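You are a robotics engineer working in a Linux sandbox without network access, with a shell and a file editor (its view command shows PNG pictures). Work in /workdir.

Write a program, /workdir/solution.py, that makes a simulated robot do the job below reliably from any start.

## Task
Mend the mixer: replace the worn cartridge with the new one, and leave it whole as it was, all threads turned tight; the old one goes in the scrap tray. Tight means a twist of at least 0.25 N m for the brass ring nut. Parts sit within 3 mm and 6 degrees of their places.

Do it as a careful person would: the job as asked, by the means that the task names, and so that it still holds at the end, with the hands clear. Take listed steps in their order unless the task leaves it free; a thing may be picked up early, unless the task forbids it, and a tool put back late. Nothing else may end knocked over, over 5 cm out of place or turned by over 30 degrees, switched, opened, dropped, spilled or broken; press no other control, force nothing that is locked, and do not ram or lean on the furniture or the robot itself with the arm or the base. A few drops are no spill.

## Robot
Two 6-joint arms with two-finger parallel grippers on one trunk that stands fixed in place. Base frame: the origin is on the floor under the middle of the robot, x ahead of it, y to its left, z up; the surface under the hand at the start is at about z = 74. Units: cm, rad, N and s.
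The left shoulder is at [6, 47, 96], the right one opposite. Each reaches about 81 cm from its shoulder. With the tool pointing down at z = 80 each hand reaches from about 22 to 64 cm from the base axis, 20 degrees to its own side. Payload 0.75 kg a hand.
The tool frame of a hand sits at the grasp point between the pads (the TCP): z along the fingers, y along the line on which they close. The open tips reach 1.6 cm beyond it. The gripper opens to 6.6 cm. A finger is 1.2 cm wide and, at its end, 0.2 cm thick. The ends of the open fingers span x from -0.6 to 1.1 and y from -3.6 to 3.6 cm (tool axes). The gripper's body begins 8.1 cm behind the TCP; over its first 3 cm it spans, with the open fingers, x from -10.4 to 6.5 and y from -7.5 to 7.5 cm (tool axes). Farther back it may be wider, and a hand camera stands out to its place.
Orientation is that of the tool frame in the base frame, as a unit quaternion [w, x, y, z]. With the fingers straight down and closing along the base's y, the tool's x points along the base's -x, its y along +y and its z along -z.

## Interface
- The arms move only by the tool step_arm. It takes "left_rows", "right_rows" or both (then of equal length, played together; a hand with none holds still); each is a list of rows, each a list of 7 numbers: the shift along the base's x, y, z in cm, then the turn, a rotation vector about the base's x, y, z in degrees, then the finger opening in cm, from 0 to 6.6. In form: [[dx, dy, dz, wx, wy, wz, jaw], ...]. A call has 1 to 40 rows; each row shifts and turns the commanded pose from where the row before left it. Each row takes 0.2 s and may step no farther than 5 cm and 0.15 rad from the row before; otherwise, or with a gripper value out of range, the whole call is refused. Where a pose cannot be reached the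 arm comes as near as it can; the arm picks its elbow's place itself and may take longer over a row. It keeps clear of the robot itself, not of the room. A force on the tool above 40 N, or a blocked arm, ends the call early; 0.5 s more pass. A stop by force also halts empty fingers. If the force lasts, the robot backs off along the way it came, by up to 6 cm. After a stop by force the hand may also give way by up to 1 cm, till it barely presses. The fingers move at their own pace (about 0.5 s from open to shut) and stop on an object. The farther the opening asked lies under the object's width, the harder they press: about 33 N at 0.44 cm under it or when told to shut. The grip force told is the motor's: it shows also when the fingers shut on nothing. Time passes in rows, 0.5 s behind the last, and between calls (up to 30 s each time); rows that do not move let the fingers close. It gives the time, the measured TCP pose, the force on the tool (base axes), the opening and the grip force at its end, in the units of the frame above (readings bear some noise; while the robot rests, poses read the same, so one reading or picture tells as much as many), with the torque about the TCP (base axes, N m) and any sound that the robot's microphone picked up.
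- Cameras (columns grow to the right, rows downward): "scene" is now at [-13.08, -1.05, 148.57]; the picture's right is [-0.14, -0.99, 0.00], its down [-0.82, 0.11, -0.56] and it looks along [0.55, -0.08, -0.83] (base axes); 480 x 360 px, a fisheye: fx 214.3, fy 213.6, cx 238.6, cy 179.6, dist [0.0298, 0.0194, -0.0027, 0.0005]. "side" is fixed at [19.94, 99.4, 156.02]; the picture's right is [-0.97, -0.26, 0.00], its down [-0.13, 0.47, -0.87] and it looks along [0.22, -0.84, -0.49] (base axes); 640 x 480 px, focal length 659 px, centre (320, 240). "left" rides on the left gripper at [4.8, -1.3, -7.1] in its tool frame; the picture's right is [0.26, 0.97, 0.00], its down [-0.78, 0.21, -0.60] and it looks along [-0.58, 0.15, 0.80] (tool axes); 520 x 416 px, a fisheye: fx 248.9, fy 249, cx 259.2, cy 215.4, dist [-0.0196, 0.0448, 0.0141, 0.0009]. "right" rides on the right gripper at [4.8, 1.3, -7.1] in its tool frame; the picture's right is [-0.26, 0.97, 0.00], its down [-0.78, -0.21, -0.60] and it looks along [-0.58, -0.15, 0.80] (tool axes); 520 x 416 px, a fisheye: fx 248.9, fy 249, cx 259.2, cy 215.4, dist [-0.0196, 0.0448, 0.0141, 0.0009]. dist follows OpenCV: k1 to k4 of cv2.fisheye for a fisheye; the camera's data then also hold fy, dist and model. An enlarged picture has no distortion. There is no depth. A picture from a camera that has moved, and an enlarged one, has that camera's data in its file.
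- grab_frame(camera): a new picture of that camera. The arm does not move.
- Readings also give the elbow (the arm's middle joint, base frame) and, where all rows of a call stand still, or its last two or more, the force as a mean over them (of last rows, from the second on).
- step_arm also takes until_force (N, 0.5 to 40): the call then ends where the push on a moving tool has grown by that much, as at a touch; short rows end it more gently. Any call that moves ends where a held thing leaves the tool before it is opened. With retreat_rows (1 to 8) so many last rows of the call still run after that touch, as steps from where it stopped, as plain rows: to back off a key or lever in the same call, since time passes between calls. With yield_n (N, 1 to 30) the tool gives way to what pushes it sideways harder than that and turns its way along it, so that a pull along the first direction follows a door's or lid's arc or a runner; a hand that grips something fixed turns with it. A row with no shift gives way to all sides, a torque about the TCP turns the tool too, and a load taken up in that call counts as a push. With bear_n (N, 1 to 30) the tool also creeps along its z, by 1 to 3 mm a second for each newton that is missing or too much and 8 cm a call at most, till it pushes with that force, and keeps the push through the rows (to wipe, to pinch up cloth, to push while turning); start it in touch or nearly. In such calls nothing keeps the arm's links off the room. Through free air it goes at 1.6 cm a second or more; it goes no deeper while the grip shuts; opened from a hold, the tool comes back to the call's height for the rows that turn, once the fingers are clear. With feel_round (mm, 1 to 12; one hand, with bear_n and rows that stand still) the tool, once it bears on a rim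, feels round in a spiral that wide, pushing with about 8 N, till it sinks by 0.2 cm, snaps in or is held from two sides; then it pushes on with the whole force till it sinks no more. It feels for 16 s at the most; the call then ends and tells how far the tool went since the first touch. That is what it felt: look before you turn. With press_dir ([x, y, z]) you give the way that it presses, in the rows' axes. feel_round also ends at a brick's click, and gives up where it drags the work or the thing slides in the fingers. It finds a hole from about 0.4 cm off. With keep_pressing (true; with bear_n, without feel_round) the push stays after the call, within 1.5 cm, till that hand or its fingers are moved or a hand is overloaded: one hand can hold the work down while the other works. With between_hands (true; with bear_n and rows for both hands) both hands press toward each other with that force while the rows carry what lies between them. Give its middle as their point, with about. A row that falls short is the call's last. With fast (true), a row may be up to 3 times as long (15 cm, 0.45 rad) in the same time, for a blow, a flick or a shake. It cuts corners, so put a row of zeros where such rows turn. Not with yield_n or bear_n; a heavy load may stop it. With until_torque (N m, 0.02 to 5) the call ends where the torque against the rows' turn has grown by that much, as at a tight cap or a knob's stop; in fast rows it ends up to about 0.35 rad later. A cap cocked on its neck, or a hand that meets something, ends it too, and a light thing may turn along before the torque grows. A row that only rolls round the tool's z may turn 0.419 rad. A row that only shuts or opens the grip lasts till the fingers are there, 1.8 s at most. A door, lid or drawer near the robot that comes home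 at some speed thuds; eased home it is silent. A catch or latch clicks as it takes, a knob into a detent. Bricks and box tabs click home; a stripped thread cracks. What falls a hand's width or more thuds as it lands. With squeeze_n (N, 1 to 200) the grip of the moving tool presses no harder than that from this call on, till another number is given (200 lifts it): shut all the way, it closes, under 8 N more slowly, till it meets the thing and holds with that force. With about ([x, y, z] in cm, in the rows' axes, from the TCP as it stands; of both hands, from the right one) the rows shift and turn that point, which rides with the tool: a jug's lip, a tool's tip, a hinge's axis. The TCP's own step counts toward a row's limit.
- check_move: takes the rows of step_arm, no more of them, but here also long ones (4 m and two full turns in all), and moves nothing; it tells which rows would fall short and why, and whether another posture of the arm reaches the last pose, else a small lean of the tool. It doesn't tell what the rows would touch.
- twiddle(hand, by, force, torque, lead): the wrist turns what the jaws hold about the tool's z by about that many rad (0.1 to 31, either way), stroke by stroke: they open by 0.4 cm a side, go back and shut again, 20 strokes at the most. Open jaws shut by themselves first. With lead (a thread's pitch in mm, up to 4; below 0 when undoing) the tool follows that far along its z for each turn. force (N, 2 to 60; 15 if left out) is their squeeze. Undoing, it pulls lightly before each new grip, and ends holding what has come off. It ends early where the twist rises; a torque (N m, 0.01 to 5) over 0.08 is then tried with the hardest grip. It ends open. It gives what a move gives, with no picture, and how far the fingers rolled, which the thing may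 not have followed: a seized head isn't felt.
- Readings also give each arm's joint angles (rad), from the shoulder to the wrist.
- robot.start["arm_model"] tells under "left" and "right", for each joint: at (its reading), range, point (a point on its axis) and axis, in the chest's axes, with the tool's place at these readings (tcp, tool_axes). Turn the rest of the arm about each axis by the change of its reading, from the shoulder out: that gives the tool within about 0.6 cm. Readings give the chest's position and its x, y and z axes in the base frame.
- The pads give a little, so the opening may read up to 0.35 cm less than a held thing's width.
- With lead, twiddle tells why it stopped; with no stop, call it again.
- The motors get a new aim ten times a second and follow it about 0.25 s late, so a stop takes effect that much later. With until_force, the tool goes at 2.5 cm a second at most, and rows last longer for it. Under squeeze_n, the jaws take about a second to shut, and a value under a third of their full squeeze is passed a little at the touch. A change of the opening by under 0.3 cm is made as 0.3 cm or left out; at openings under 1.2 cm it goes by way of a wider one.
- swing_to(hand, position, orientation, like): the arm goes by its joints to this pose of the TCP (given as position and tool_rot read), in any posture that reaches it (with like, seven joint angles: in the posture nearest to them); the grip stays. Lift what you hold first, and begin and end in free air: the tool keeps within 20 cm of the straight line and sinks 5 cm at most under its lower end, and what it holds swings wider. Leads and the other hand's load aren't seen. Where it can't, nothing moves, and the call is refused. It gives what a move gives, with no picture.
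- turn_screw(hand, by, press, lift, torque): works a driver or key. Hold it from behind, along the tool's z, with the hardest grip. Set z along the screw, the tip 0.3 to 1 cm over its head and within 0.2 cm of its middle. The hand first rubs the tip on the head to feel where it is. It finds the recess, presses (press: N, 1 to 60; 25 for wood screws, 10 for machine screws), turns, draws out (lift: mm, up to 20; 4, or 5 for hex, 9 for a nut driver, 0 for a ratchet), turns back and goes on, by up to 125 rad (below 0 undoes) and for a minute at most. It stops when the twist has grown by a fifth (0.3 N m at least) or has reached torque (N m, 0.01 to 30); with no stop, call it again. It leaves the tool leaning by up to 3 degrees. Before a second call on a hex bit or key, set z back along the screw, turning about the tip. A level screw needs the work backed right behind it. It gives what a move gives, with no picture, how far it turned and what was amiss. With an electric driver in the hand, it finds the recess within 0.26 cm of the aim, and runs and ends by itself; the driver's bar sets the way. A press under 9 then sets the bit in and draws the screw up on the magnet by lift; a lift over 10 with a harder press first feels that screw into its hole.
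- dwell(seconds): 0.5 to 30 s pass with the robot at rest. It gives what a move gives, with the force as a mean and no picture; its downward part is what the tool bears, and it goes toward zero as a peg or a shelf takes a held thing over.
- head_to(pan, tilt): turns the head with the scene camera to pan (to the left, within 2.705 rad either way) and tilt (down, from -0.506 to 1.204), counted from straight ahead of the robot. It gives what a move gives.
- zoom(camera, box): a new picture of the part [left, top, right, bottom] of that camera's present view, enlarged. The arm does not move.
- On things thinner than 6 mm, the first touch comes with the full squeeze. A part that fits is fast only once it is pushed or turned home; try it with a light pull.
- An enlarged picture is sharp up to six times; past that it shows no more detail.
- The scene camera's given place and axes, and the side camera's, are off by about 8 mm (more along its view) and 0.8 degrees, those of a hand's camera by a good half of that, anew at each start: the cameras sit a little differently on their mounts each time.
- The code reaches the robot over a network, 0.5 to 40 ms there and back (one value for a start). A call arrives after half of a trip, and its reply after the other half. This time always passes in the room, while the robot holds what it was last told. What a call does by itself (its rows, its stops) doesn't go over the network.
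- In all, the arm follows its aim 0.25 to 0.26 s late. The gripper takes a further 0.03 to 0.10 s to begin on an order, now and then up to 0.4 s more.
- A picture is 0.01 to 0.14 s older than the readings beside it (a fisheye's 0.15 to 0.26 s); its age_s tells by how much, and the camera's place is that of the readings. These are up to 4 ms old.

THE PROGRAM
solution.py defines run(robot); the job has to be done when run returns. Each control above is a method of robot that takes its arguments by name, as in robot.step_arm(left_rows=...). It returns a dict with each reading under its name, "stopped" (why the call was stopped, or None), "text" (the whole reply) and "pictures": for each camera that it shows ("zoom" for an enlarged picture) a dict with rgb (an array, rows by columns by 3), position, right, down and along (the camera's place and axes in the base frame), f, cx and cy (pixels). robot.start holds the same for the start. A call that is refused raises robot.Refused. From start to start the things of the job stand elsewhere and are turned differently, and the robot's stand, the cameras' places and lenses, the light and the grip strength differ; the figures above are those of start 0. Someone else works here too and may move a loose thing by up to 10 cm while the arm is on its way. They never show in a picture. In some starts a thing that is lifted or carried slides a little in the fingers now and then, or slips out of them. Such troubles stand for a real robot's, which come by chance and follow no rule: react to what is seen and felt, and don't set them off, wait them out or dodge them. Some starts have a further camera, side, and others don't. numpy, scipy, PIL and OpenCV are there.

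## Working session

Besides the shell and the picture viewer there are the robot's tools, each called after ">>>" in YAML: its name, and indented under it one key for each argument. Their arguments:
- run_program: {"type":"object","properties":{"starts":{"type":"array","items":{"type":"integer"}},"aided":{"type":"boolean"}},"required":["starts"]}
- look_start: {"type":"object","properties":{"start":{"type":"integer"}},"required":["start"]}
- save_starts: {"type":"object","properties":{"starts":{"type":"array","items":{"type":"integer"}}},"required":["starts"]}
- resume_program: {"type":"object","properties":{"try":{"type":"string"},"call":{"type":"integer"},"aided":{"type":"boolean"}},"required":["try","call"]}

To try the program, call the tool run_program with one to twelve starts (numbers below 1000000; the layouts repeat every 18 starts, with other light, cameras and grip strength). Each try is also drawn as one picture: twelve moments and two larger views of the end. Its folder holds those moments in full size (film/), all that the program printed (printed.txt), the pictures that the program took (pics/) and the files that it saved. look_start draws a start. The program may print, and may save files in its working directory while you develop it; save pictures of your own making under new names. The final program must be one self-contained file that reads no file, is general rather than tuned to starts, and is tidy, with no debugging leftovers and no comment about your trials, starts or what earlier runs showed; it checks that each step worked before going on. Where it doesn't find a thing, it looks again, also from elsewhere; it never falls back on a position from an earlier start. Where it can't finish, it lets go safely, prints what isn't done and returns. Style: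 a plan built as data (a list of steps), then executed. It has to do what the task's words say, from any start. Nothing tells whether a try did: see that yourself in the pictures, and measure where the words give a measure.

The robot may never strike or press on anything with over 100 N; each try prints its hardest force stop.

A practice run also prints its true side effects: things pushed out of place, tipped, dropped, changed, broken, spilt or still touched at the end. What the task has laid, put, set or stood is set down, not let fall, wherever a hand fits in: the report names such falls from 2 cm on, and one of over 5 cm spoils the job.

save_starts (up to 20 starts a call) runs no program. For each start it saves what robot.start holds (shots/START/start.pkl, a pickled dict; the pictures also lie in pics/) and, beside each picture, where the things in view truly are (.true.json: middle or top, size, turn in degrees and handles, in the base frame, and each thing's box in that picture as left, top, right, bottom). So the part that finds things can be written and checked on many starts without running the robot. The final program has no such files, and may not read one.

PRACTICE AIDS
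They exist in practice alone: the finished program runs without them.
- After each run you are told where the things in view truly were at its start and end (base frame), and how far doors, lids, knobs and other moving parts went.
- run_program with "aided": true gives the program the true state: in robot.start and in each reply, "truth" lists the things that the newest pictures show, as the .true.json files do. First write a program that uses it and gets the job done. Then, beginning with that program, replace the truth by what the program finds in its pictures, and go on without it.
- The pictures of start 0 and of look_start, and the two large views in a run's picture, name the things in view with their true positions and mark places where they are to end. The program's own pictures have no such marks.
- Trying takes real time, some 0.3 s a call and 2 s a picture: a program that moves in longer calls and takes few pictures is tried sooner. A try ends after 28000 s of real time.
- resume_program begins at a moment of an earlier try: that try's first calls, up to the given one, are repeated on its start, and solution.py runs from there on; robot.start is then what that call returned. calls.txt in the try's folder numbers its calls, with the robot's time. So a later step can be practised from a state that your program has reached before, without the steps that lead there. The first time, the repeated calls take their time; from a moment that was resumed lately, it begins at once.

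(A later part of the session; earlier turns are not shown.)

```bash
cd /workdir && cat src/c_shapes.py src/d_arm.py
```

```text
# ---------------------------------------------------------------- the things (cm)

TABLE = 74.0
BLOCK = (4.975, 7.475, 4.5)
SPOUT = ((0, 0, 6.385), (18.5, 0, 13.01))
DOTS = np.array([[0, -0.7, 18.03], [0, 0.7, 18.03]])


def finger_shape(gap):
    edges = []
    for side in (1, -1):
        near, far = np.array([0.861, side * gap / 2, 1.6]), np.array([-0.101, side * gap / 2, 1.6])
        outer = near + [0, side * 0.234, 0]
        out, back = np.array([0.208, side * 0.413, -1]), np.array([-0.356, side * 0.098, -1])
        for points, directions in (line(outer + 0.15 * out, outer + 2.2 * out, 14),
                                   line(far + 5 * back, far + 0.2 * back, 20),
                                   line(0.85 * far + 0.15 * near, 0.15 * far + 0.85 * near, 6)):
            edges.append((points, -side * directions, "dark"))
    return lambda eye: edges


def finger_hulls(gap):
    wedge = np.array([[0.86, 0, 1.6], [-0.1, 0, 1.6], [0.86, 0.24, 1.6], [-0.1, 0.24, 1.6], [-3.2, 0.85, -7],
                      [1.9, 0.5, -3.4], [1.9, 2.3, -3.4], [1.9, 2.4, -7]])
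    knuckle = np.array([[x, y, z] for x, z in ((1.6, -2.5), (2.6, -3.2), (3.1, -4.3), (2.8, -6.3), (0, -6.3))
                        for y in (0.5, 2.5)])
    for side in (1, -1):
        for part in (wedge, knuckle):
            part = (part + [0, gap / 2, 0]) * [1, side, 1]
            yield np.vstack([part * k + part[:, None] * (1 - k) for k in (0, 0.25, 0.5)]).reshape(-1, 3)


def mixer_shape(stage):
    def shape(eye):
        toward, (bx, by, top) = np.arctan2(eye[1], eye[0]), BLOCK
        corners, edges = [(bx, -by, top), (bx, by, top), (-bx, by, top), (-bx, -by, top)], []
        for k, count in enumerate((26, 18, 26, 18)):
            points, directions = line(corners[k], corners[(k + 1) % 4], count)
            edges.append((points, directions, "dark" if (eye - points[0]) @ np.cross(directions[0], UP) < 0 else "any"))
        edges.append((*arc(2.89, top + 0.06, toward, 1.6, 20), "light"))
        high = 14.1 if stage in ("lever", "dome") else 11.1
        edges += [(*flank, "any") for flank in flanks((0, 0, 5.5), (0, 0, high), 2.6, eye, 10)]
        bars = [((0, 0, top), (0, 0, high + 0.1), 2.55)]
        if stage == "lever":
            edges.append((*arc(2.09, 17.87, toward + np.pi, 1.64, 24), "dark"))
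            edges += [(*flank, "any") for flank in flanks((0, 0, 15.8), (0, 0, 17.7), 2.1, eye, 4)]
            bars += [((0, 0, 15), (0, 0, 17.8), 2.03), ((2, 0, 17.3), (8.7, 0, 18.8), 0.9)]
        a, b = np.array(SPOUT)
        spout = [(*flank, "any") for flank in flanks(a + 0.19 * (b - a), a + 0.84 * (b - a), 1.1, eye, 24)]
        return unhidden(edges, eye, bars + [(*SPOUT, 1.25)]) + unhidden(spout, eye, bars)
    return shape


def blobs(mask, least):
    count, _, stats, middles = cv2.connectedComponentsWithStats(mask.astype(np.uint8))
    return [(middles[k], stats[k, cv2.CC_STAT_AREA]) for k in range(1, count) if stats[k, cv2.CC_STAT_AREA] >= least]


def dot_pairs(view):
    """Pixels of a red and a blue dot side by side on black, the likeliest first."""
    colours = cv2.GaussianBlur(view.rgb.astype(np.float32), (0, 0), 0.7) + 8
    red, green, blue = colours.transpose(2, 0, 1)
    pairs = []
    for a, area_a in blobs(red > 1.7 * np.maximum(green, blue), 3):
        for b, area_b in blobs(blue > 1.55 * red, 3):
            step, size = b - a, np.sqrt(area_a + area_b)
            if 0.9 * size < norm(step) < 5 * size and 0.2 < area_a / area_b < 5:
                across = np.array([-step[1], step[0]])
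                spots = np.array([[(a + b) / 2 + i * step + j * across for i in (-0.5, 0, 0.5) for j in (-0.45, 0.45)]])
                ground = view.sample(colours, spots)[0]
                blackness = ground.mean() + 3 * abs(ground[:, 0] - ground[:, 2]).mean() + 3 * ground.mean(1).std()
                pairs.append((blackness, np.array([a, b])))
    return [pair for blackness, pair in sorted(pairs, key=lambda one: one[0]) if blackness < 170]


# ---------------------------------------------------------------- the arms

JOINTS = [0, 1, 3, 4, 5, 6]
PLAY = np.radians([0.4, 1.9, 0.6, 0.4, 0.6, 0.4])      # each joint's dead band from friction
OPEN = 6.6


class Arm:
    """One arm, moved by the true pose of its tool.

    The joints' zero errors, the base's error and the camera's seat are learnt from pictures (a Kalman filter).
    """

    def __init__(self, robot, name):
        start, self.robot, self.name = robot.start, robot, name
        model, chest = start["arm_model"][name], np.array(start["chest position"])
        chest = frame(squared_up(start["chest axes"]), chest)
        self.zero, self.limits = np.array(model["at"])[JOINTS], np.array(model["range"])[JOINTS]
        self.points = apply(chest, np.array(model["point"])[JOINTS])
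        self.axes = unit(np.array(model["axis"])[JOINTS]) @ chest[:3, :3].T
        self.tool = chest @ frame(squared_up(model["tool_axes"]), model["tcp"])
        self.note(start)
        self.seat = inv(self.read) @ View(start["pictures"][name]).told
        self.aim, self.slack, self.jaw = self.read, PLAY / 2, OPEN
        self.anchor, self.errors, self.learnt_at = np.eye(4), np.zeros(18), self.joints
        self.cov = np.diag(np.r_[np.radians([2.5, 2, 2.5, 5, 3.5, 4]) ** 2,
                                 np.diag(spread((1.2, 1.2, 0.5), (0.2, 0.2, 2.0))), np.diag(spread(0.55, 0.35))])

    # -- kinematics

    def forward(self, joints):
        pose, points, axes = np.eye(4), [], []
        for angle, point, axis in zip(joints - self.zero, self.points, self.axes):
            points.append(apply(pose, point))
            axes.append(pose[:3, :3] @ axis)
            rot = turn(axis * angle)
            pose = pose @ frame(rot, point - rot @ point)
        pose, axes = pose @ self.tool, np.array(axes)
        return pose, np.r_[np.cross(axes, pose[:3, 3] - np.array(points)).T, axes.T]

    def inverse(self, goal, joints):
        """Joint angles for a pose, near the given ones; None if there are none."""
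        for _ in range(60):
            pose, rates = self.forward(joints)
            miss = np.r_[goal[:3, 3] - pose[:3, 3], turn_of(goal[:3, :3] @ pose[:3, :3].T)]
            if abs(miss).max() < 1e-5:
                return joints
            step = np.linalg.lstsq(rates, miss, rcond=1e-7)[0]
            joints = joints + step * min(1.0, 0.35 / abs(step).max())
            joints[2] = max(joints[2], 0.05)
        return None

    def base(self, errors):
        return self.anchor @ twist(errors[6:12]) @ inv(self.anchor)

    def true_pose(self, joints, errors=None):
        errors = self.errors if errors is None else errors
        return self.base(errors) @ self.forward(joints + errors[:6])[0]

    def joints_for(self, pose, near=None):
        joints = self.inverse(inv(self.base(self.errors)) @ pose, (self.joints if near is None else near) + self.errors[:6])
        return None if joints is None else joints - self.errors[:6]

    def eye(self, errors=None):
        """The camera's pose in the tool's axes."""
        return self.seat @ twist((self.errors if errors is None else errors)[12:])

    @property
    def pose(self):
        return self.true_pose(self.joints)

    def note(self, reply):
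        self.reply = reply
        w, x, y, z = reply[self.name + "_tool_rot"]
        self.read = frame(Rotation.from_quat([x, y, z, w]).as_matrix(), reply[self.name + "_position"])
        self.joints = self.joints_at(self.read, np.array(reply[self.name + "_joint angles"])[JOINTS])
        self.gap, self.grip_force = reply[self.name + "_finger_gap"], reply[self.name + "_gripper_force"]
        self.force = np.array(reply[self.name + "_ft_force"])
        self.torque = np.array(reply[self.name + "_wrist_torque"])

    def joints_at(self, read, rough):
        joints = self.inverse(read, rough)
        return rough if joints is None or abs(joints - rough).max() > 0.03 else joints

    # -- learning from pictures

    def rates(self, pose_of):
        """How a pose that depends on the errors moves with them, as a twist in its own axes."""
        back = inv(pose_of(self.errors))
        return np.array([untwist(back @ pose_of(self.errors + step)) for step in 1e-5 * np.eye(18)]).T * 1e5

    def learn(self, pose_of, found):
        """Take in a fit of something whose pose in the camera's axes is pose_of(errors)."""
        noise = inv(found.info + inv(spread(30.0, 200.0))) + spread(0.015, 0.06)
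        before = self.errors
        for _ in range(3):
            rates = self.rates(pose_of)
            gain = self.cov @ rates.T @ inv(rates @ self.cov @ rates.T + noise)
            miss = untwist(inv(pose_of(self.errors)) @ found.pose) + rates @ (self.errors - before)
            self.errors = before + gain @ miss
        kept = np.eye(18) - gain @ rates
        self.cov = kept @ self.cov @ kept.T + gain @ noise @ gain.T

    def look(self, box=None):
        """A picture from the hand, with the fingers left out."""
        if box is None:
            view = View(self.robot.grab_frame(camera=self.name)["pictures"][self.name])
        else:
            view = View(self.robot.zoom(camera=self.name, box=box)["pictures"]["zoom"])
        view.joints, view.gap = self.joints_at(view.told @ inv(self.seat), self.joints), self.gap
        moved = abs(view.joints - self.learnt_at)[:5].sum()
        self.cov[:6, :6] += np.diag(np.radians([0.1, 0.2, 0.25, 0.3, 0.3, 0.3]) ** 2) * (0.03 + min(moved, 1.0))
        self.learnt_at = view.joints
        view.bare = view.hidden
        self.place(view)
        return view

    def place(self, view):
        view.pose, view.hidden = self.true_pose(view.joints) @ self.eye(), view.bare
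        for hull in finger_hulls(view.gap):
            view.hide(apply(inv(self.eye()), hull), 3)

    def learn_seat(self, view):
        def pose_of(errors):
            return inv(self.eye(errors))
        rates, view.hidden = self.rates(pose_of), view.bare
        found = fit(view, pose_of(self.errors), rates @ self.cov @ rates.T + spread(0.02, 0.05), finger_shape(view.gap))
        if found.share > 0.55:
            self.learn(pose_of, found)
        self.place(view)
        return found.share > 0.55

    def learn_place(self, view, mixer, shape, dots=None):
        def pose_of(errors):
            return inv(self.true_pose(view.joints, errors) @ self.eye(errors)) @ mixer
        rates = self.rates(pose_of)
        guess, cov = pose_of(self.errors), 2 * rates @ self.cov @ rates.T + spread(0.04, 0.15)
        if dots is not None:
            guess, cov = pinned(view, guess, cov, DOTS, dots, 1.0)
        found = fit(view, guess, cov, shape)
        good = found.score > 25 and found.share > 0.35
        if good:
            self.learn(pose_of, found)
            view.pose = self.true_pose(view.joints) @ self.eye()
        return good

    # -- moving

    def play(self, rows, **options):
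        """One step_arm call; the aim and the slack in the joints are kept track of."""
        before, aim = self.joints, self.aim
        rows = [[float(v) for v in row] for row in rows]
        reply = self.robot.step_arm(**{self.name + "_rows": rows}, **options)
        self.note(reply)
        self.jaw = rows[-1][6]
        if reply["stopped"] or "bear_n" in options or "yield_n" in options:
            self.aim, self.slack = self.read, PLAY / 2
            return reply
        for row in rows:
            self.aim = frame(turn(np.radians(row[3:6])) @ self.aim[:3, :3], self.aim[:3, 3] + row[:3])
        old, new = self.inverse(aim, before), self.inverse(self.aim, self.joints)
        if old is not None and new is not None:
            self.slack = np.clip(self.slack + new - old - (self.joints - before), 0, PLAY)
        return reply

    def rows_to(self, aims, pace, jaw=None, last=None):
        rows, last = [], self.aim if last is None else last
        for aim in aims:
            step, swing = aim[:3, 3] - last[:3, 3], np.degrees(turn_of(aim[:3, :3] @ last[:3, :3].T))
            count = int(max(norm(step) / pace, norm(swing) / 8.4)) + 1
            rows += [[*step / count, *swing / count, self.jaw if jaw is None else jaw]] * count
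            last = aim
        return rows

    def aim_for(self, joints, way):
        """The aim that brings the joints to these angles, coming the given way."""
        lag = self.inverse(self.aim, self.joints)
        lag = np.zeros(6) if lag is None else lag - self.joints
        wanted = np.where(way > 0, PLAY, 0)
        return self.forward(joints + lag + (wanted - self.slack) * np.clip(abs(way) / 0.0015 - 0.4, 0, 0.9))[0]

    def go(self, *poses, pace=2.5, jaw=None, **options):
        """Move through true poses, along straight lines."""
        joints, last, path = self.joints, self.pose, [self.joints]
        for pose in poses:
            step, swing = pose[:3, 3] - last[:3, 3], turn_of(pose[:3, :3] @ last[:3, :3].T)
            count = int(max(norm(step) / (0.9 * max(pace, 2.5)), norm(swing) / 0.13)) + 1
            for part in np.arange(1, count + 1) / count:
                joints = self.joints_for(frame(turn(swing * part) @ last[:3, :3], last[:3, 3] + step * part), joints)
                if joints is None:
                    raise Trouble("a pose is out of the %s arm's reach" % self.name)
                path.append(joints)
            last = pose
        rows = self.rows_to([self.aim_for(b, b - a) for a, b in zip(path, path[1:])], pace, jaw)
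        for first in range(0, len(rows), 40):
            reply = self.play(rows[first:first + 40], **options)
            if reply["stopped"]:
                break
        return reply

    def settle(self, pose, tip=0.0, within=0.04, tries=7):
        """Bring the tool finely down to a true pose; tip is how far along the tool the point lies that counts.

        The joints stick and slip at a crawl, so the same brisk way down is repeated with a better aim.
        """
        goal = self.joints_for(pose)
        way = goal - self.joints_for(pose @ shift(z=-2.6))
        way = np.copysign(np.maximum(abs(way), 1.6 * PLAY), way)
        self.go(self.true_pose(goal - way))
        aim = self.inverse(self.aim_for(goal, way), goal)
        for done in range(tries):
            run_up = way + np.copysign(PLAY, way)
            top, end = self.forward(aim - run_up)[0], self.forward(aim)[0]
            self.play(self.rows_to([top], 1.5) + [[0] * 6 + [self.jaw]] + self.rows_to([end], 0.9, last=top))
            miss = inv(pose @ shift(z=tip)) @ self.pose @ shift(z=tip)
            if norm(miss[:2, 3]) < within and abs(miss[2, 3]) < 0.25 and np.degrees(norm(untwist(miss)[3:])) < 0.7:
                return
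            aim = aim + (goal - self.joints) * (0.9 if done < 2 else 0.6)

    def grip(self, jaw, **options):
        return self.play([[0] * 6 + [jaw]] * 2, **options)
```

```bash
cd /workdir && cat dev/aid.py dev/x0.py dev/e5.py dev/e6.py dev/ortho.py; ls runs; ls runs/013_start4 | head -50
```

```text
import pickle, sys
from PIL import Image
np.set_printoptions(precision=2, suppress=True, linewidth=200)
LOG = open('log.txt', 'w')
def log(*a): print(*a, file=LOG, flush=True)
class Spy:
    def __init__(s, robot):
        s.r = robot; s.start = robot.start; s.Refused = robot.Refused; s.truth = {}; s.n = 0; s.take(robot.start); s.last = robot.start; s.sidepic = robot.start.get('pictures', {}).get('side')
    def take(s, r):
        for t in r.get('truth') or []:
            if 'centre' in t: s.truth[t['name']] = t
    def __getattr__(s, name):
        f = getattr(s.r, name)
        def call(**kw):
            r = f(**kw); s.n += 1; s.take(r)
            if 'clock' in r and name != 'head_to':
                s.last = r
                h = kw.get('hand') or ('left' if 'left_rows' in kw else 'right')
                std = ('clock', 'left_', 'right_', 'chest', 'head pan', 'left joints', 'right joints')
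                ex = ' | '.join(l for l in r['text'].split('\n') if not l.startswith(std))
                o = {k: v for k, v in kw.items() if not k.endswith('rows') and k != 'hand'}
                rows = np.array(kw.get(h + '_rows', [[0] * 7]))
                log(f"  #{s.n} {name[:4]} {h[0]} n{len(rows)} d{rows[:,:3].sum(0)} w{rows[:,3:6].sum(0).round(1)} {o or ''} t={r['clock']} p={r[h+'_position']} F={r[h+'_ft_force']} Tz={r[h+'_wrist_torque'][2]} gap={r[h+'_finger_gap']} gf={r[h+'_gripper_force']} {ex[:300]}")
            return r
        return call
    def tr(s, *names):
        for n, t in s.truth.items():
            if any(a in n for a in names): log('      TRUE', n, t['centre'], t['size'], 'yaw', t['yaw'], 'tilt', t['tilt'], t['foot_top_z'])
def draw(view, *fits, scale=1):
    im = view.rgb.copy(); im[view.hidden] = im[view.hidden] * 0.8 + np.array([0, 0, 40])
    im = cv2.resize(im, None, fx=scale, fy=scale, interpolation=cv2.INTER_CUBIC)
    for f in fits:
        if f.count:
            for u, g in zip(f.pixels, f.matches): cv2.circle(im, tuple(int(a) for a in np.round(((u + .5) * scale - .5) * 16)), 14, (int(255 * (1 - g)), int(255 * g), 0), -1, cv2.LINE_AA, 4)
    return im
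_fit = fit
FITS = []
def fit(view, guess, cov, shape):
    f = _fit(view, guess, cov, shape); FITS.append(f); view.fits = getattr(view, 'fits', []) + [f]; return f
def keep(view, name, **extra):
    Image.fromarray(draw(view, *getattr(view, 'fits', []))).save(name + '.png')
    d = {k: v for k, v in view.__dict__.items() if k not in ('log', 'fits')}; d.update(extra)
    pickle.dump(d, open(name + '.pkl', 'wb'))
def pstr(T):
    return f"{T[:3,3]} z{np.degrees(T[:2,2]).round(1)} yaw {heading(T):.1f}"
def side(robot, name, pt, half):
    p = robot.sidepic
    v = View(p); u = v.project(np.array(pt, float)); k = half * p['f'] / norm(np.array(pt) - p['position'])
    v = View(robot.zoom(camera='side', box=[int(u[0] - k * 4 / 3), int(u[1] - k), int(u[0] + k * 4 / 3), int(u[1] + k)])['pictures']['zoom']); keep(v, name)
def checkpoint(robot, **things):
    out = {}
    for k, v in things.items():
        out[k] = ('ARM', {a: b for a, b in v.__dict__.items() if a not in ('robot', 'reply')}) if isinstance(v, Arm) else v
    out['_truth'] = robot.truth; out['_n'] = robot.n; out['_side'] = robot.sidepic
    pickle.dump(out, open(f'ck{robot.n}.pkl', 'wb')); log('CHECKPOINT', robot.n)
def restore(robot, path):
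    d = pickle.load(open(path, 'rb')); robot.truth = d.pop('_truth'); robot.n = d.pop('_n'); robot.sidepic = d.pop('_side')
    for k, v in d.items():
        if isinstance(v, tuple) and v[0] == 'ARM':
            a = Arm.__new__(Arm); a.__dict__.update(v[1]); a.robot = robot; d[k] = a
    return d
class X:
    def __init__(s, robot, path=None):
        s.robot = robot = Spy(robot); s.k = 0
        if path: d = restore(robot, path); s.A, s.M = d['A'], d['M']
        else:
            m = robot.truth['dome cover']['centre']; s.M = upright((m[0], m[1], 74), -35); s.A = Arm(robot, 'right'); s.A.anchor = s.M
    def ck(s): checkpoint(s.robot, A=s.A, M=s.M)
    def see(s, stage=None, dots=False, box=None, seat=False):
        A, M = s.A, s.M; v = A.look(box)
        if dots or seat: A.learn_seat(v)
        p0 = A.pose
        ok = A.learn_place(v, M, mixer_shape(stage), dot_pairs(v)[0] if dots else None) if stage else None
        log('SEE', s.robot.n, stage, ok, f'{FITS[-1].score:.0f} {FITS[-1].share:.2f}' if stage else '', 'tool', pstr(inv(M) @ A.pose @ DOWN), 'corr', (A.pose - p0)[:3, 3], np.degrees(turn_of(A.pose[:3, :3] @ p0[:3, :3].T)))
        keep(v, f'v{s.robot.n:03d}', M=M, stage=stage, eye=A.eye(), tool=A.pose, truth=dict(s.robot.truth)); return v
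    def zoom(s, pt, half=3.2):
        A = s.A; v = A.look(); u = v.project(np.array(pt, float)); k = max(half * 249 / norm(v.pose[:3, 3] - pt), 36)
        return s.see(box=[int(u[0] - k), int(u[1] - k), int(u[0] + k), int(u[1] + k)])
    def at(s, z, yaw=0, back=0): return s.M @ spin(yaw) @ shift(-back, 0, z) @ DOWN
    def side(s, pt, half): side(s.robot, f's{s.robot.n + 1:03d}', pt, half)
    def sm(s, z, half=5): s.side(apply(s.M, (0, 0, z)), half)
    def tr(s, *n): s.robot.grab_frame(camera='side'); s.robot.tr(*n)
    def where(s): log('   AT', pstr(inv(s.M) @ s.A.pose @ DOWN))
    def tw(s, **kw):
        A = s.A; r = s.robot.twiddle(hand='right', **kw); A.note(r); A.aim, A.slack, A.jaw = A.read, PLAY / 2, min(A.gap, 6.6) if A.grip_force < 3 else 0; s.where(); return r
    def roll(s, deg, step=20, dz=0, jaw=None, **o):
        A = s.A; n = int(np.ceil(abs(deg) / step)); ax = -A.aim[:3, 2]
        r = A.play([[*(ax * dz / n), *(ax * deg / n), A.jaw if jaw is None else jaw]] * n, **o); s.where(); return r
    def down(s, d, pace=.6, **o):
        n = int(np.ceil(abs(d) / pace)); ax = s.A.read[:3, :3] @ s.A.pose[:3, :3].T @ -UP
        q = s.A.joints; a = s.A.inverse(s.A.aim, q); dq = s.A.joints_for(shift(z=-d) @ s.A.pose) - q
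        r = s.A.play(s.A.rows_to([s.A.forward(a + dq * (i + 1) / n)[0] for i in range(n)], 5), **o); s.where(); return r
def run(robot):
    x = X(robot); A = x.A; at = x.at
    A.go(at(27, 30, 3)); x.see('lever', True)
    A.go(at(23, 70)); x.see('lever', True)
    A.go(at(22, 0)); x.see('lever')
    A.go(at(17.4), pace=1); A.settle(at(17.4)); x.see('lever')
    A.grip(0)
    A.go(at(22), pace=.4); x.tr('lever')
    P = lambda z: upright((28, -20, 74 + z), -35) @ DOWN
    A.go(P(22), P(4)); x.see(); x.tr('lever')
    A.go(P(0.8), pace=.3, until_force=6); x.where(); x.tr('lever')
    A.grip(5.5); x.tr('lever'); A.go(P(8), pace=1); A.grip(6.6); x.see(); x.zoom(np.array([28, -20, 76.]), 5); x.tr('lever')
    A.go(P(22), at(22, 40)); x.see('dome'); x.zoom(apply(x.M, (0, 0, 15)))
    A.go(at(19, 40)); x.see('dome'); x.zoom(apply(x.M, (0, 0, 15)))
    A.go(at(13.8, 40), pace=1); A.settle(at(13.8, 40)); x.see('dome'); x.sm(14); x.ck()
    for i in range(3):
        x.tw(by=-3.14, lead=-1.5); x.tr('dome'); x.sm(14)
    x.see('dome'); x.ck()
def run(robot):
    x = X(robot, '/workdir/runs/022_start4/ck12.pkl'); A = x.A; at = x.at
    H = A.pose
    for k in range(3):
        log('TEST')
        for i in range(7): x.down(-.4 if i else -1); x.tr('lever')
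        for d in (1.5, 1, .5, .4, .4, .4, .4, .4, .3): 
            x.down(d); x.tr('lever')
            if 'snap' in A.reply['text'] or A.force[2] > 35: break
import sys,pickle,json
exec(open('/workdir/src/a_math.py').read()); exec(open('/workdir/src/b_vision.py').read())
from PIL import Image
def ortho(v,z=74,s=5):
    X,Y=np.meshgrid(np.arange(80,10,-1/s),np.arange(45,-45,-1/s),indexing='ij')
    u=v.project(np.stack([X,Y,0*X+z],-1)); im=v.sample(v.rgb,u); im[~v.shows(u)]=0
    for x in range(20,80,10): im[int((80-x)*s),::4]=255
    for y in range(-40,45,10): im[::4,int((45-y)*s)]=255 if y else (255,255,0)
    return im
if __name__=='__main__':
    ims=[]
    for k in range(18):
        st=pickle.load(open(f'shots/{k}/start.pkl','rb')); im=ortho(View(st['pictures']['scene']),s=4).copy()
        cv2.putText(im,str(k),(5,20),0,.7,(255,255,0),2); ims.append(im)
    Image.fromarray(np.vstack([np.hstack(ims[i:i+5]+[0*ims[0]]*(5-len(ims[i:i+5]))) for i in range(0,18,5)])).save('/tmp/m.png')
002_start0
003_start0
004_start9
005_start17
005_start4
005_start9
006_start1
006_start3
006_start8
006_start9
007_start2
007_start9
008_start4
009_start4
010_start4
011_start4
012_start4
013_start4
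014_start4
015_start4
016_start4
017_start4
018_start4
019_start4
020_start4
021_start4
022_start4
023_start4
calls.txt
ck201.pkl
ck216.pkl
film
film.png
log.txt
pics
printed.txt
s163.pkl
s163.png
s184.pkl
s184.png
s200.pkl
s200.png
s204.pkl
s204.png
s215.pkl
s215.png
s219.pkl
s219.png
solution.py
v162.pkl
v162.png
v166.pkl
v166.png
v168.pkl
v168.png
v176.pkl
v176.png
v178.pkl
v178.png
v181.pkl
v181.png
v183.pkl
v183.png
v186.pkl
v186.png
v188.pkl
v188.png
v190.pkl
v190.png
v192.pkl
v192.png
v199.pkl
v199.png
v203.pkl
v203.png
v214.pkl
v214.png
v218.pkl
```

View /workdir/start0/pics/000_scene.png

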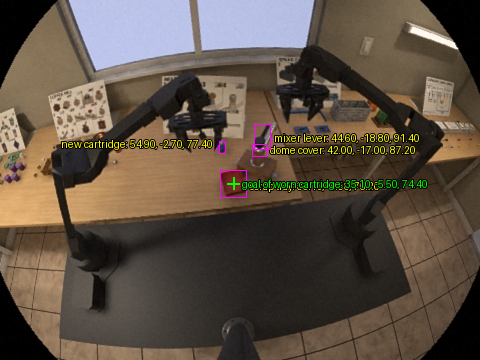

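View /workdir/start0/pics/000_side.png

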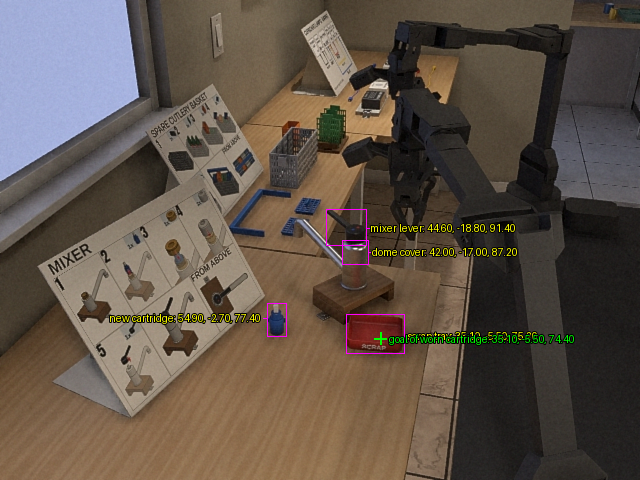

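```bash
cd /workdir && cat mont.py; for r in 009 011 012 013 022; do echo $r $(cd runs/${r}_start4; ls v*.png | tr '\n' ' '); done; python3 mont.py /tmp/m.png 4 480 runs/013_start4/v{162,166,168,176,178,181,183,186,188,190,192,199,203,214,218}.png
```

```text
import sys
from PIL import Image, ImageDraw
def mont(files, out, cols=3, size=None, labels=True):
    ims=[Image.open(f).convert('RGB') for f in files]
    if size: ims=[im.resize((size,int(im.height*size/im.width)),Image.LANCZOS) for im in ims]
    w=max(i.width for i in ims); h=max(i.height for i in ims)
    rows=(len(ims)+cols-1)//cols
    M=Image.new('RGB',(w*cols,h*rows))
    for k,im in enumerate(ims):
        if labels: ImageDraw.Draw(im).text((3,3),'/'.join(files[k].split('/')[-3:])[-45:],fill=(255,255,0))
        M.paste(im,((k%cols)*w,(k//cols)*h))
    M.save(out)
if __name__=='__main__':
    mont(sys.argv[4:],sys.argv[1],int(sys.argv[2]),int(sys.argv[3]) or None)
009 v002.png v004.png v006.png v013.png v018.png v026.png v028.png v031.png v033.png v035.png v037.png v043.png v054.png
011 v046.png v057.png v061.png v068.png v070.png v073.png v075.png v078.png v080.png v082.png v084.png v090.png
012 v104.png v118.png v132.png v146.png v160.png
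013 v162.png v166.png v168.png v176.png v178.png v181.png v183.png v186.png v188.png v190.png v192.png v199.png v203.png v214.png v218.png
022 v002.png v004.png v006.png v009.png v012.png
```

View /tmp/m.png

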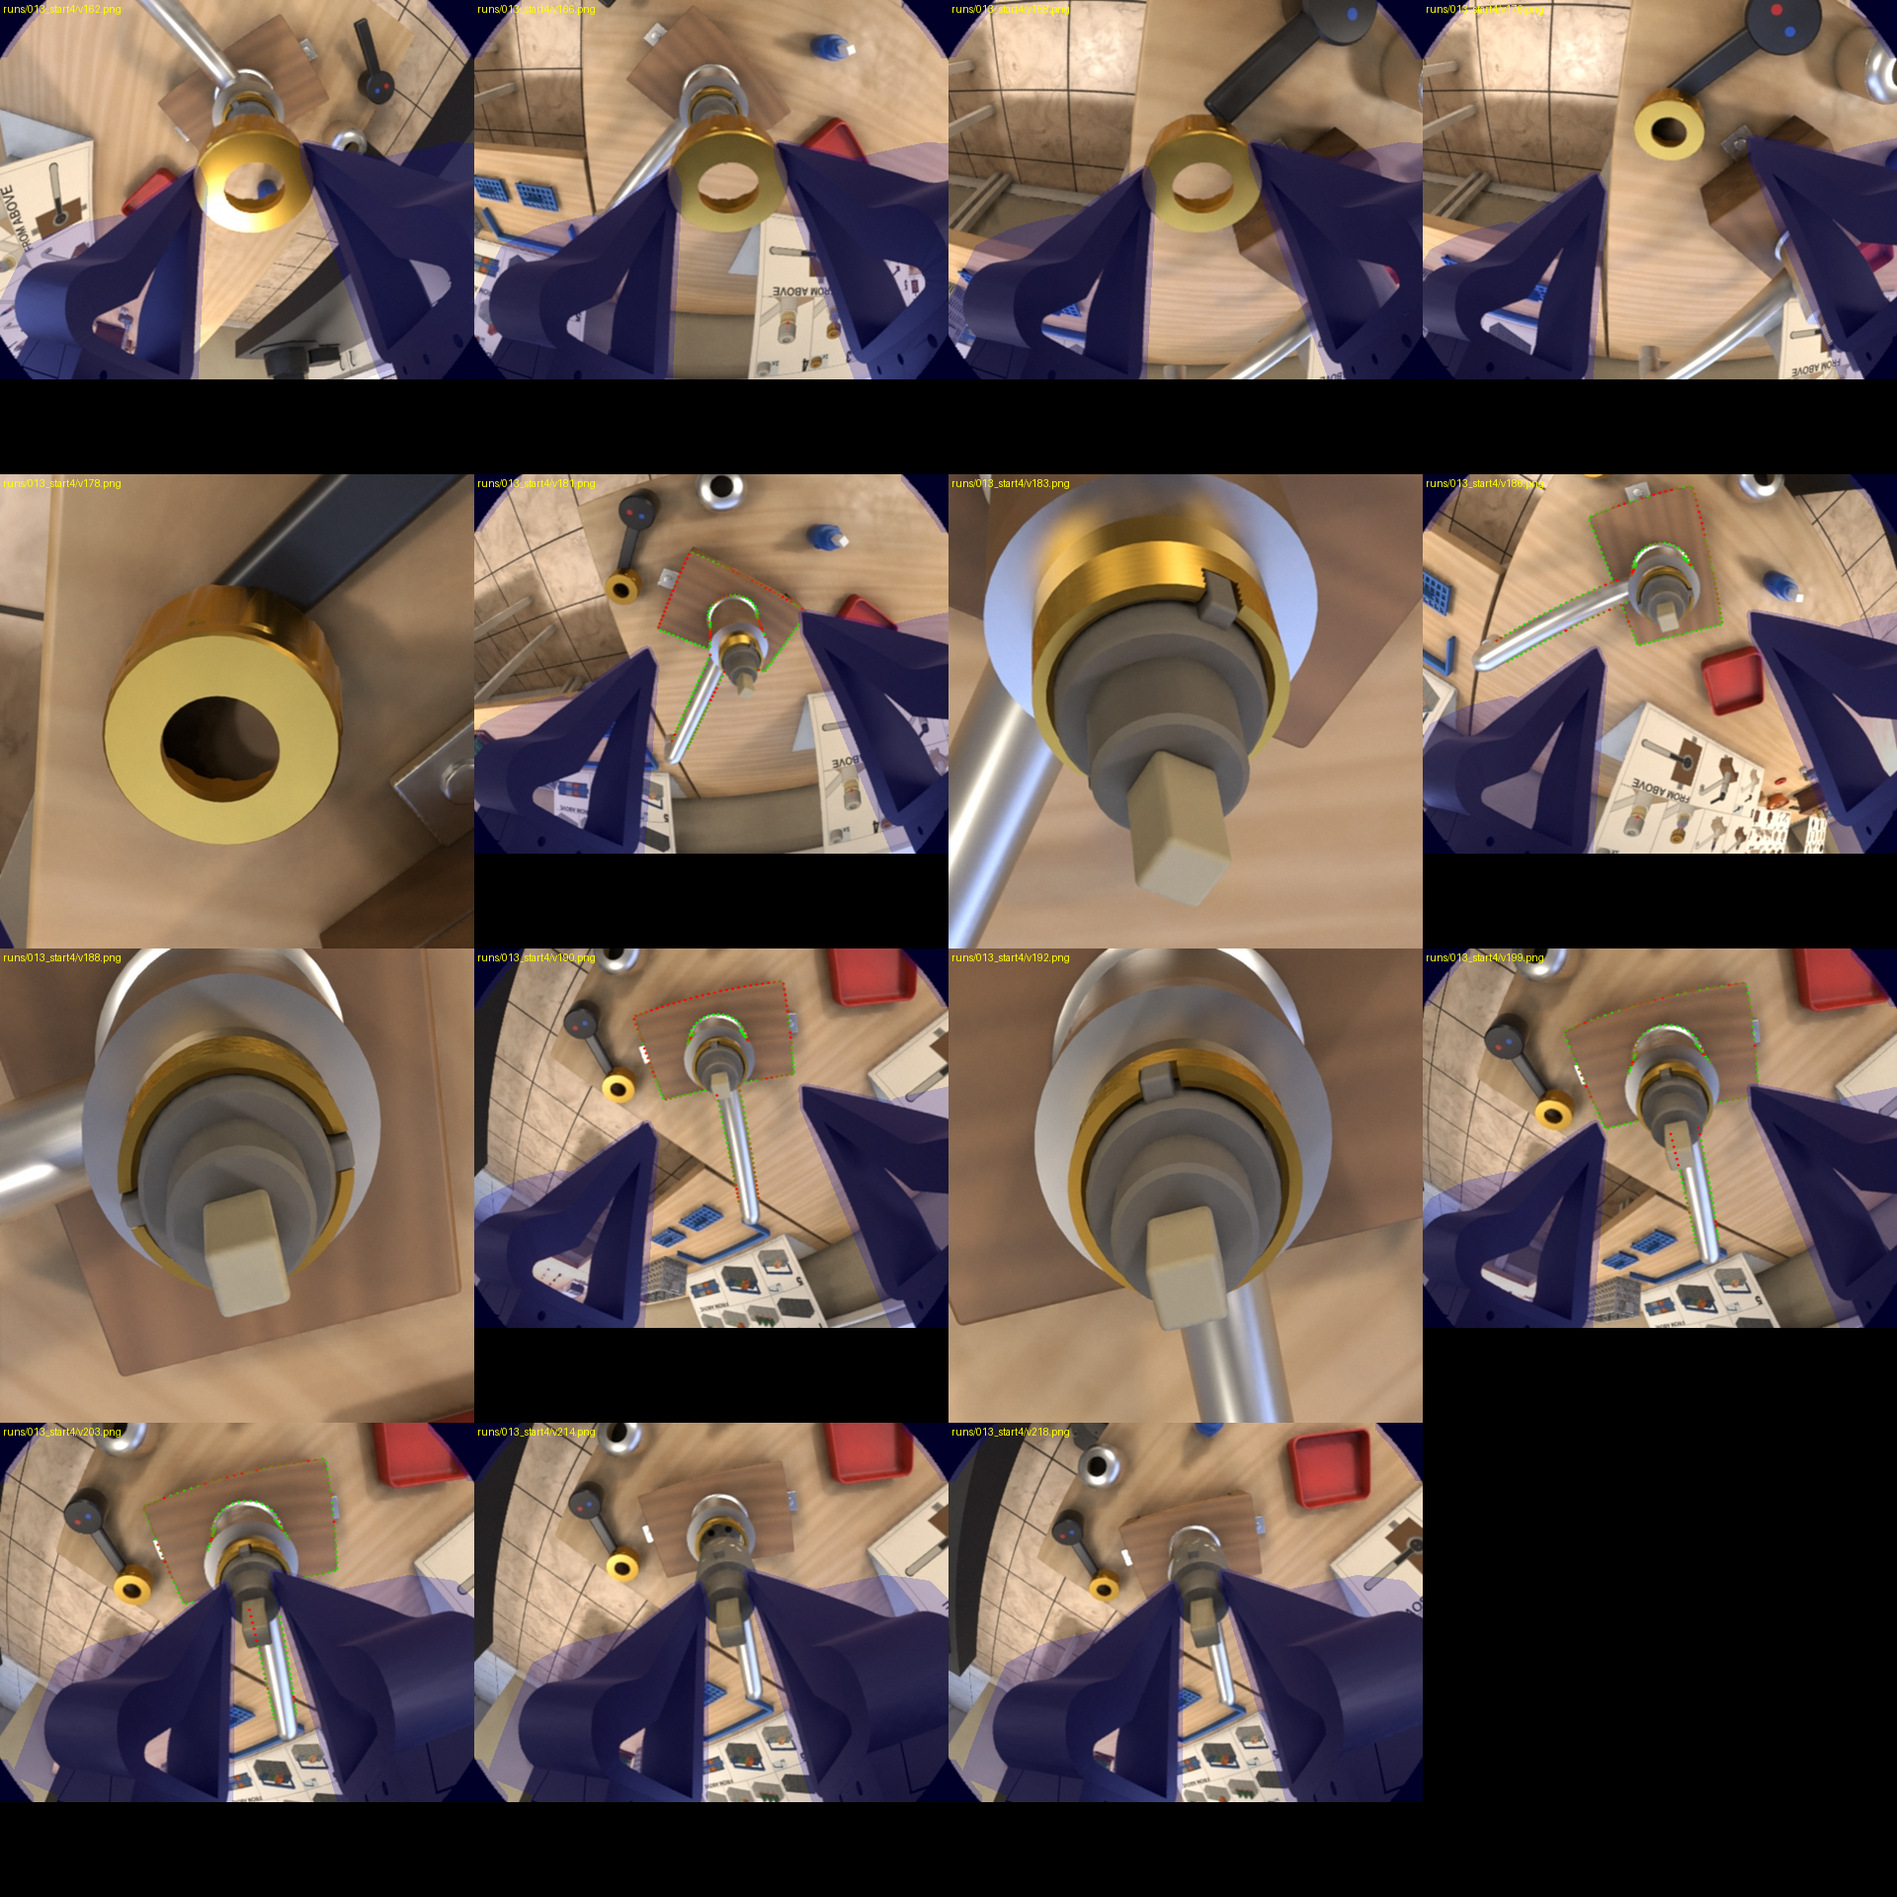

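```bash
cd /workdir && python3 mont.py /tmp/m.png 4 400 runs/009_start4/v{013,026,028,033,037,043}.png runs/011_start4/v{057,070,073,075,080,084}.png
```

```text
(no output)
```

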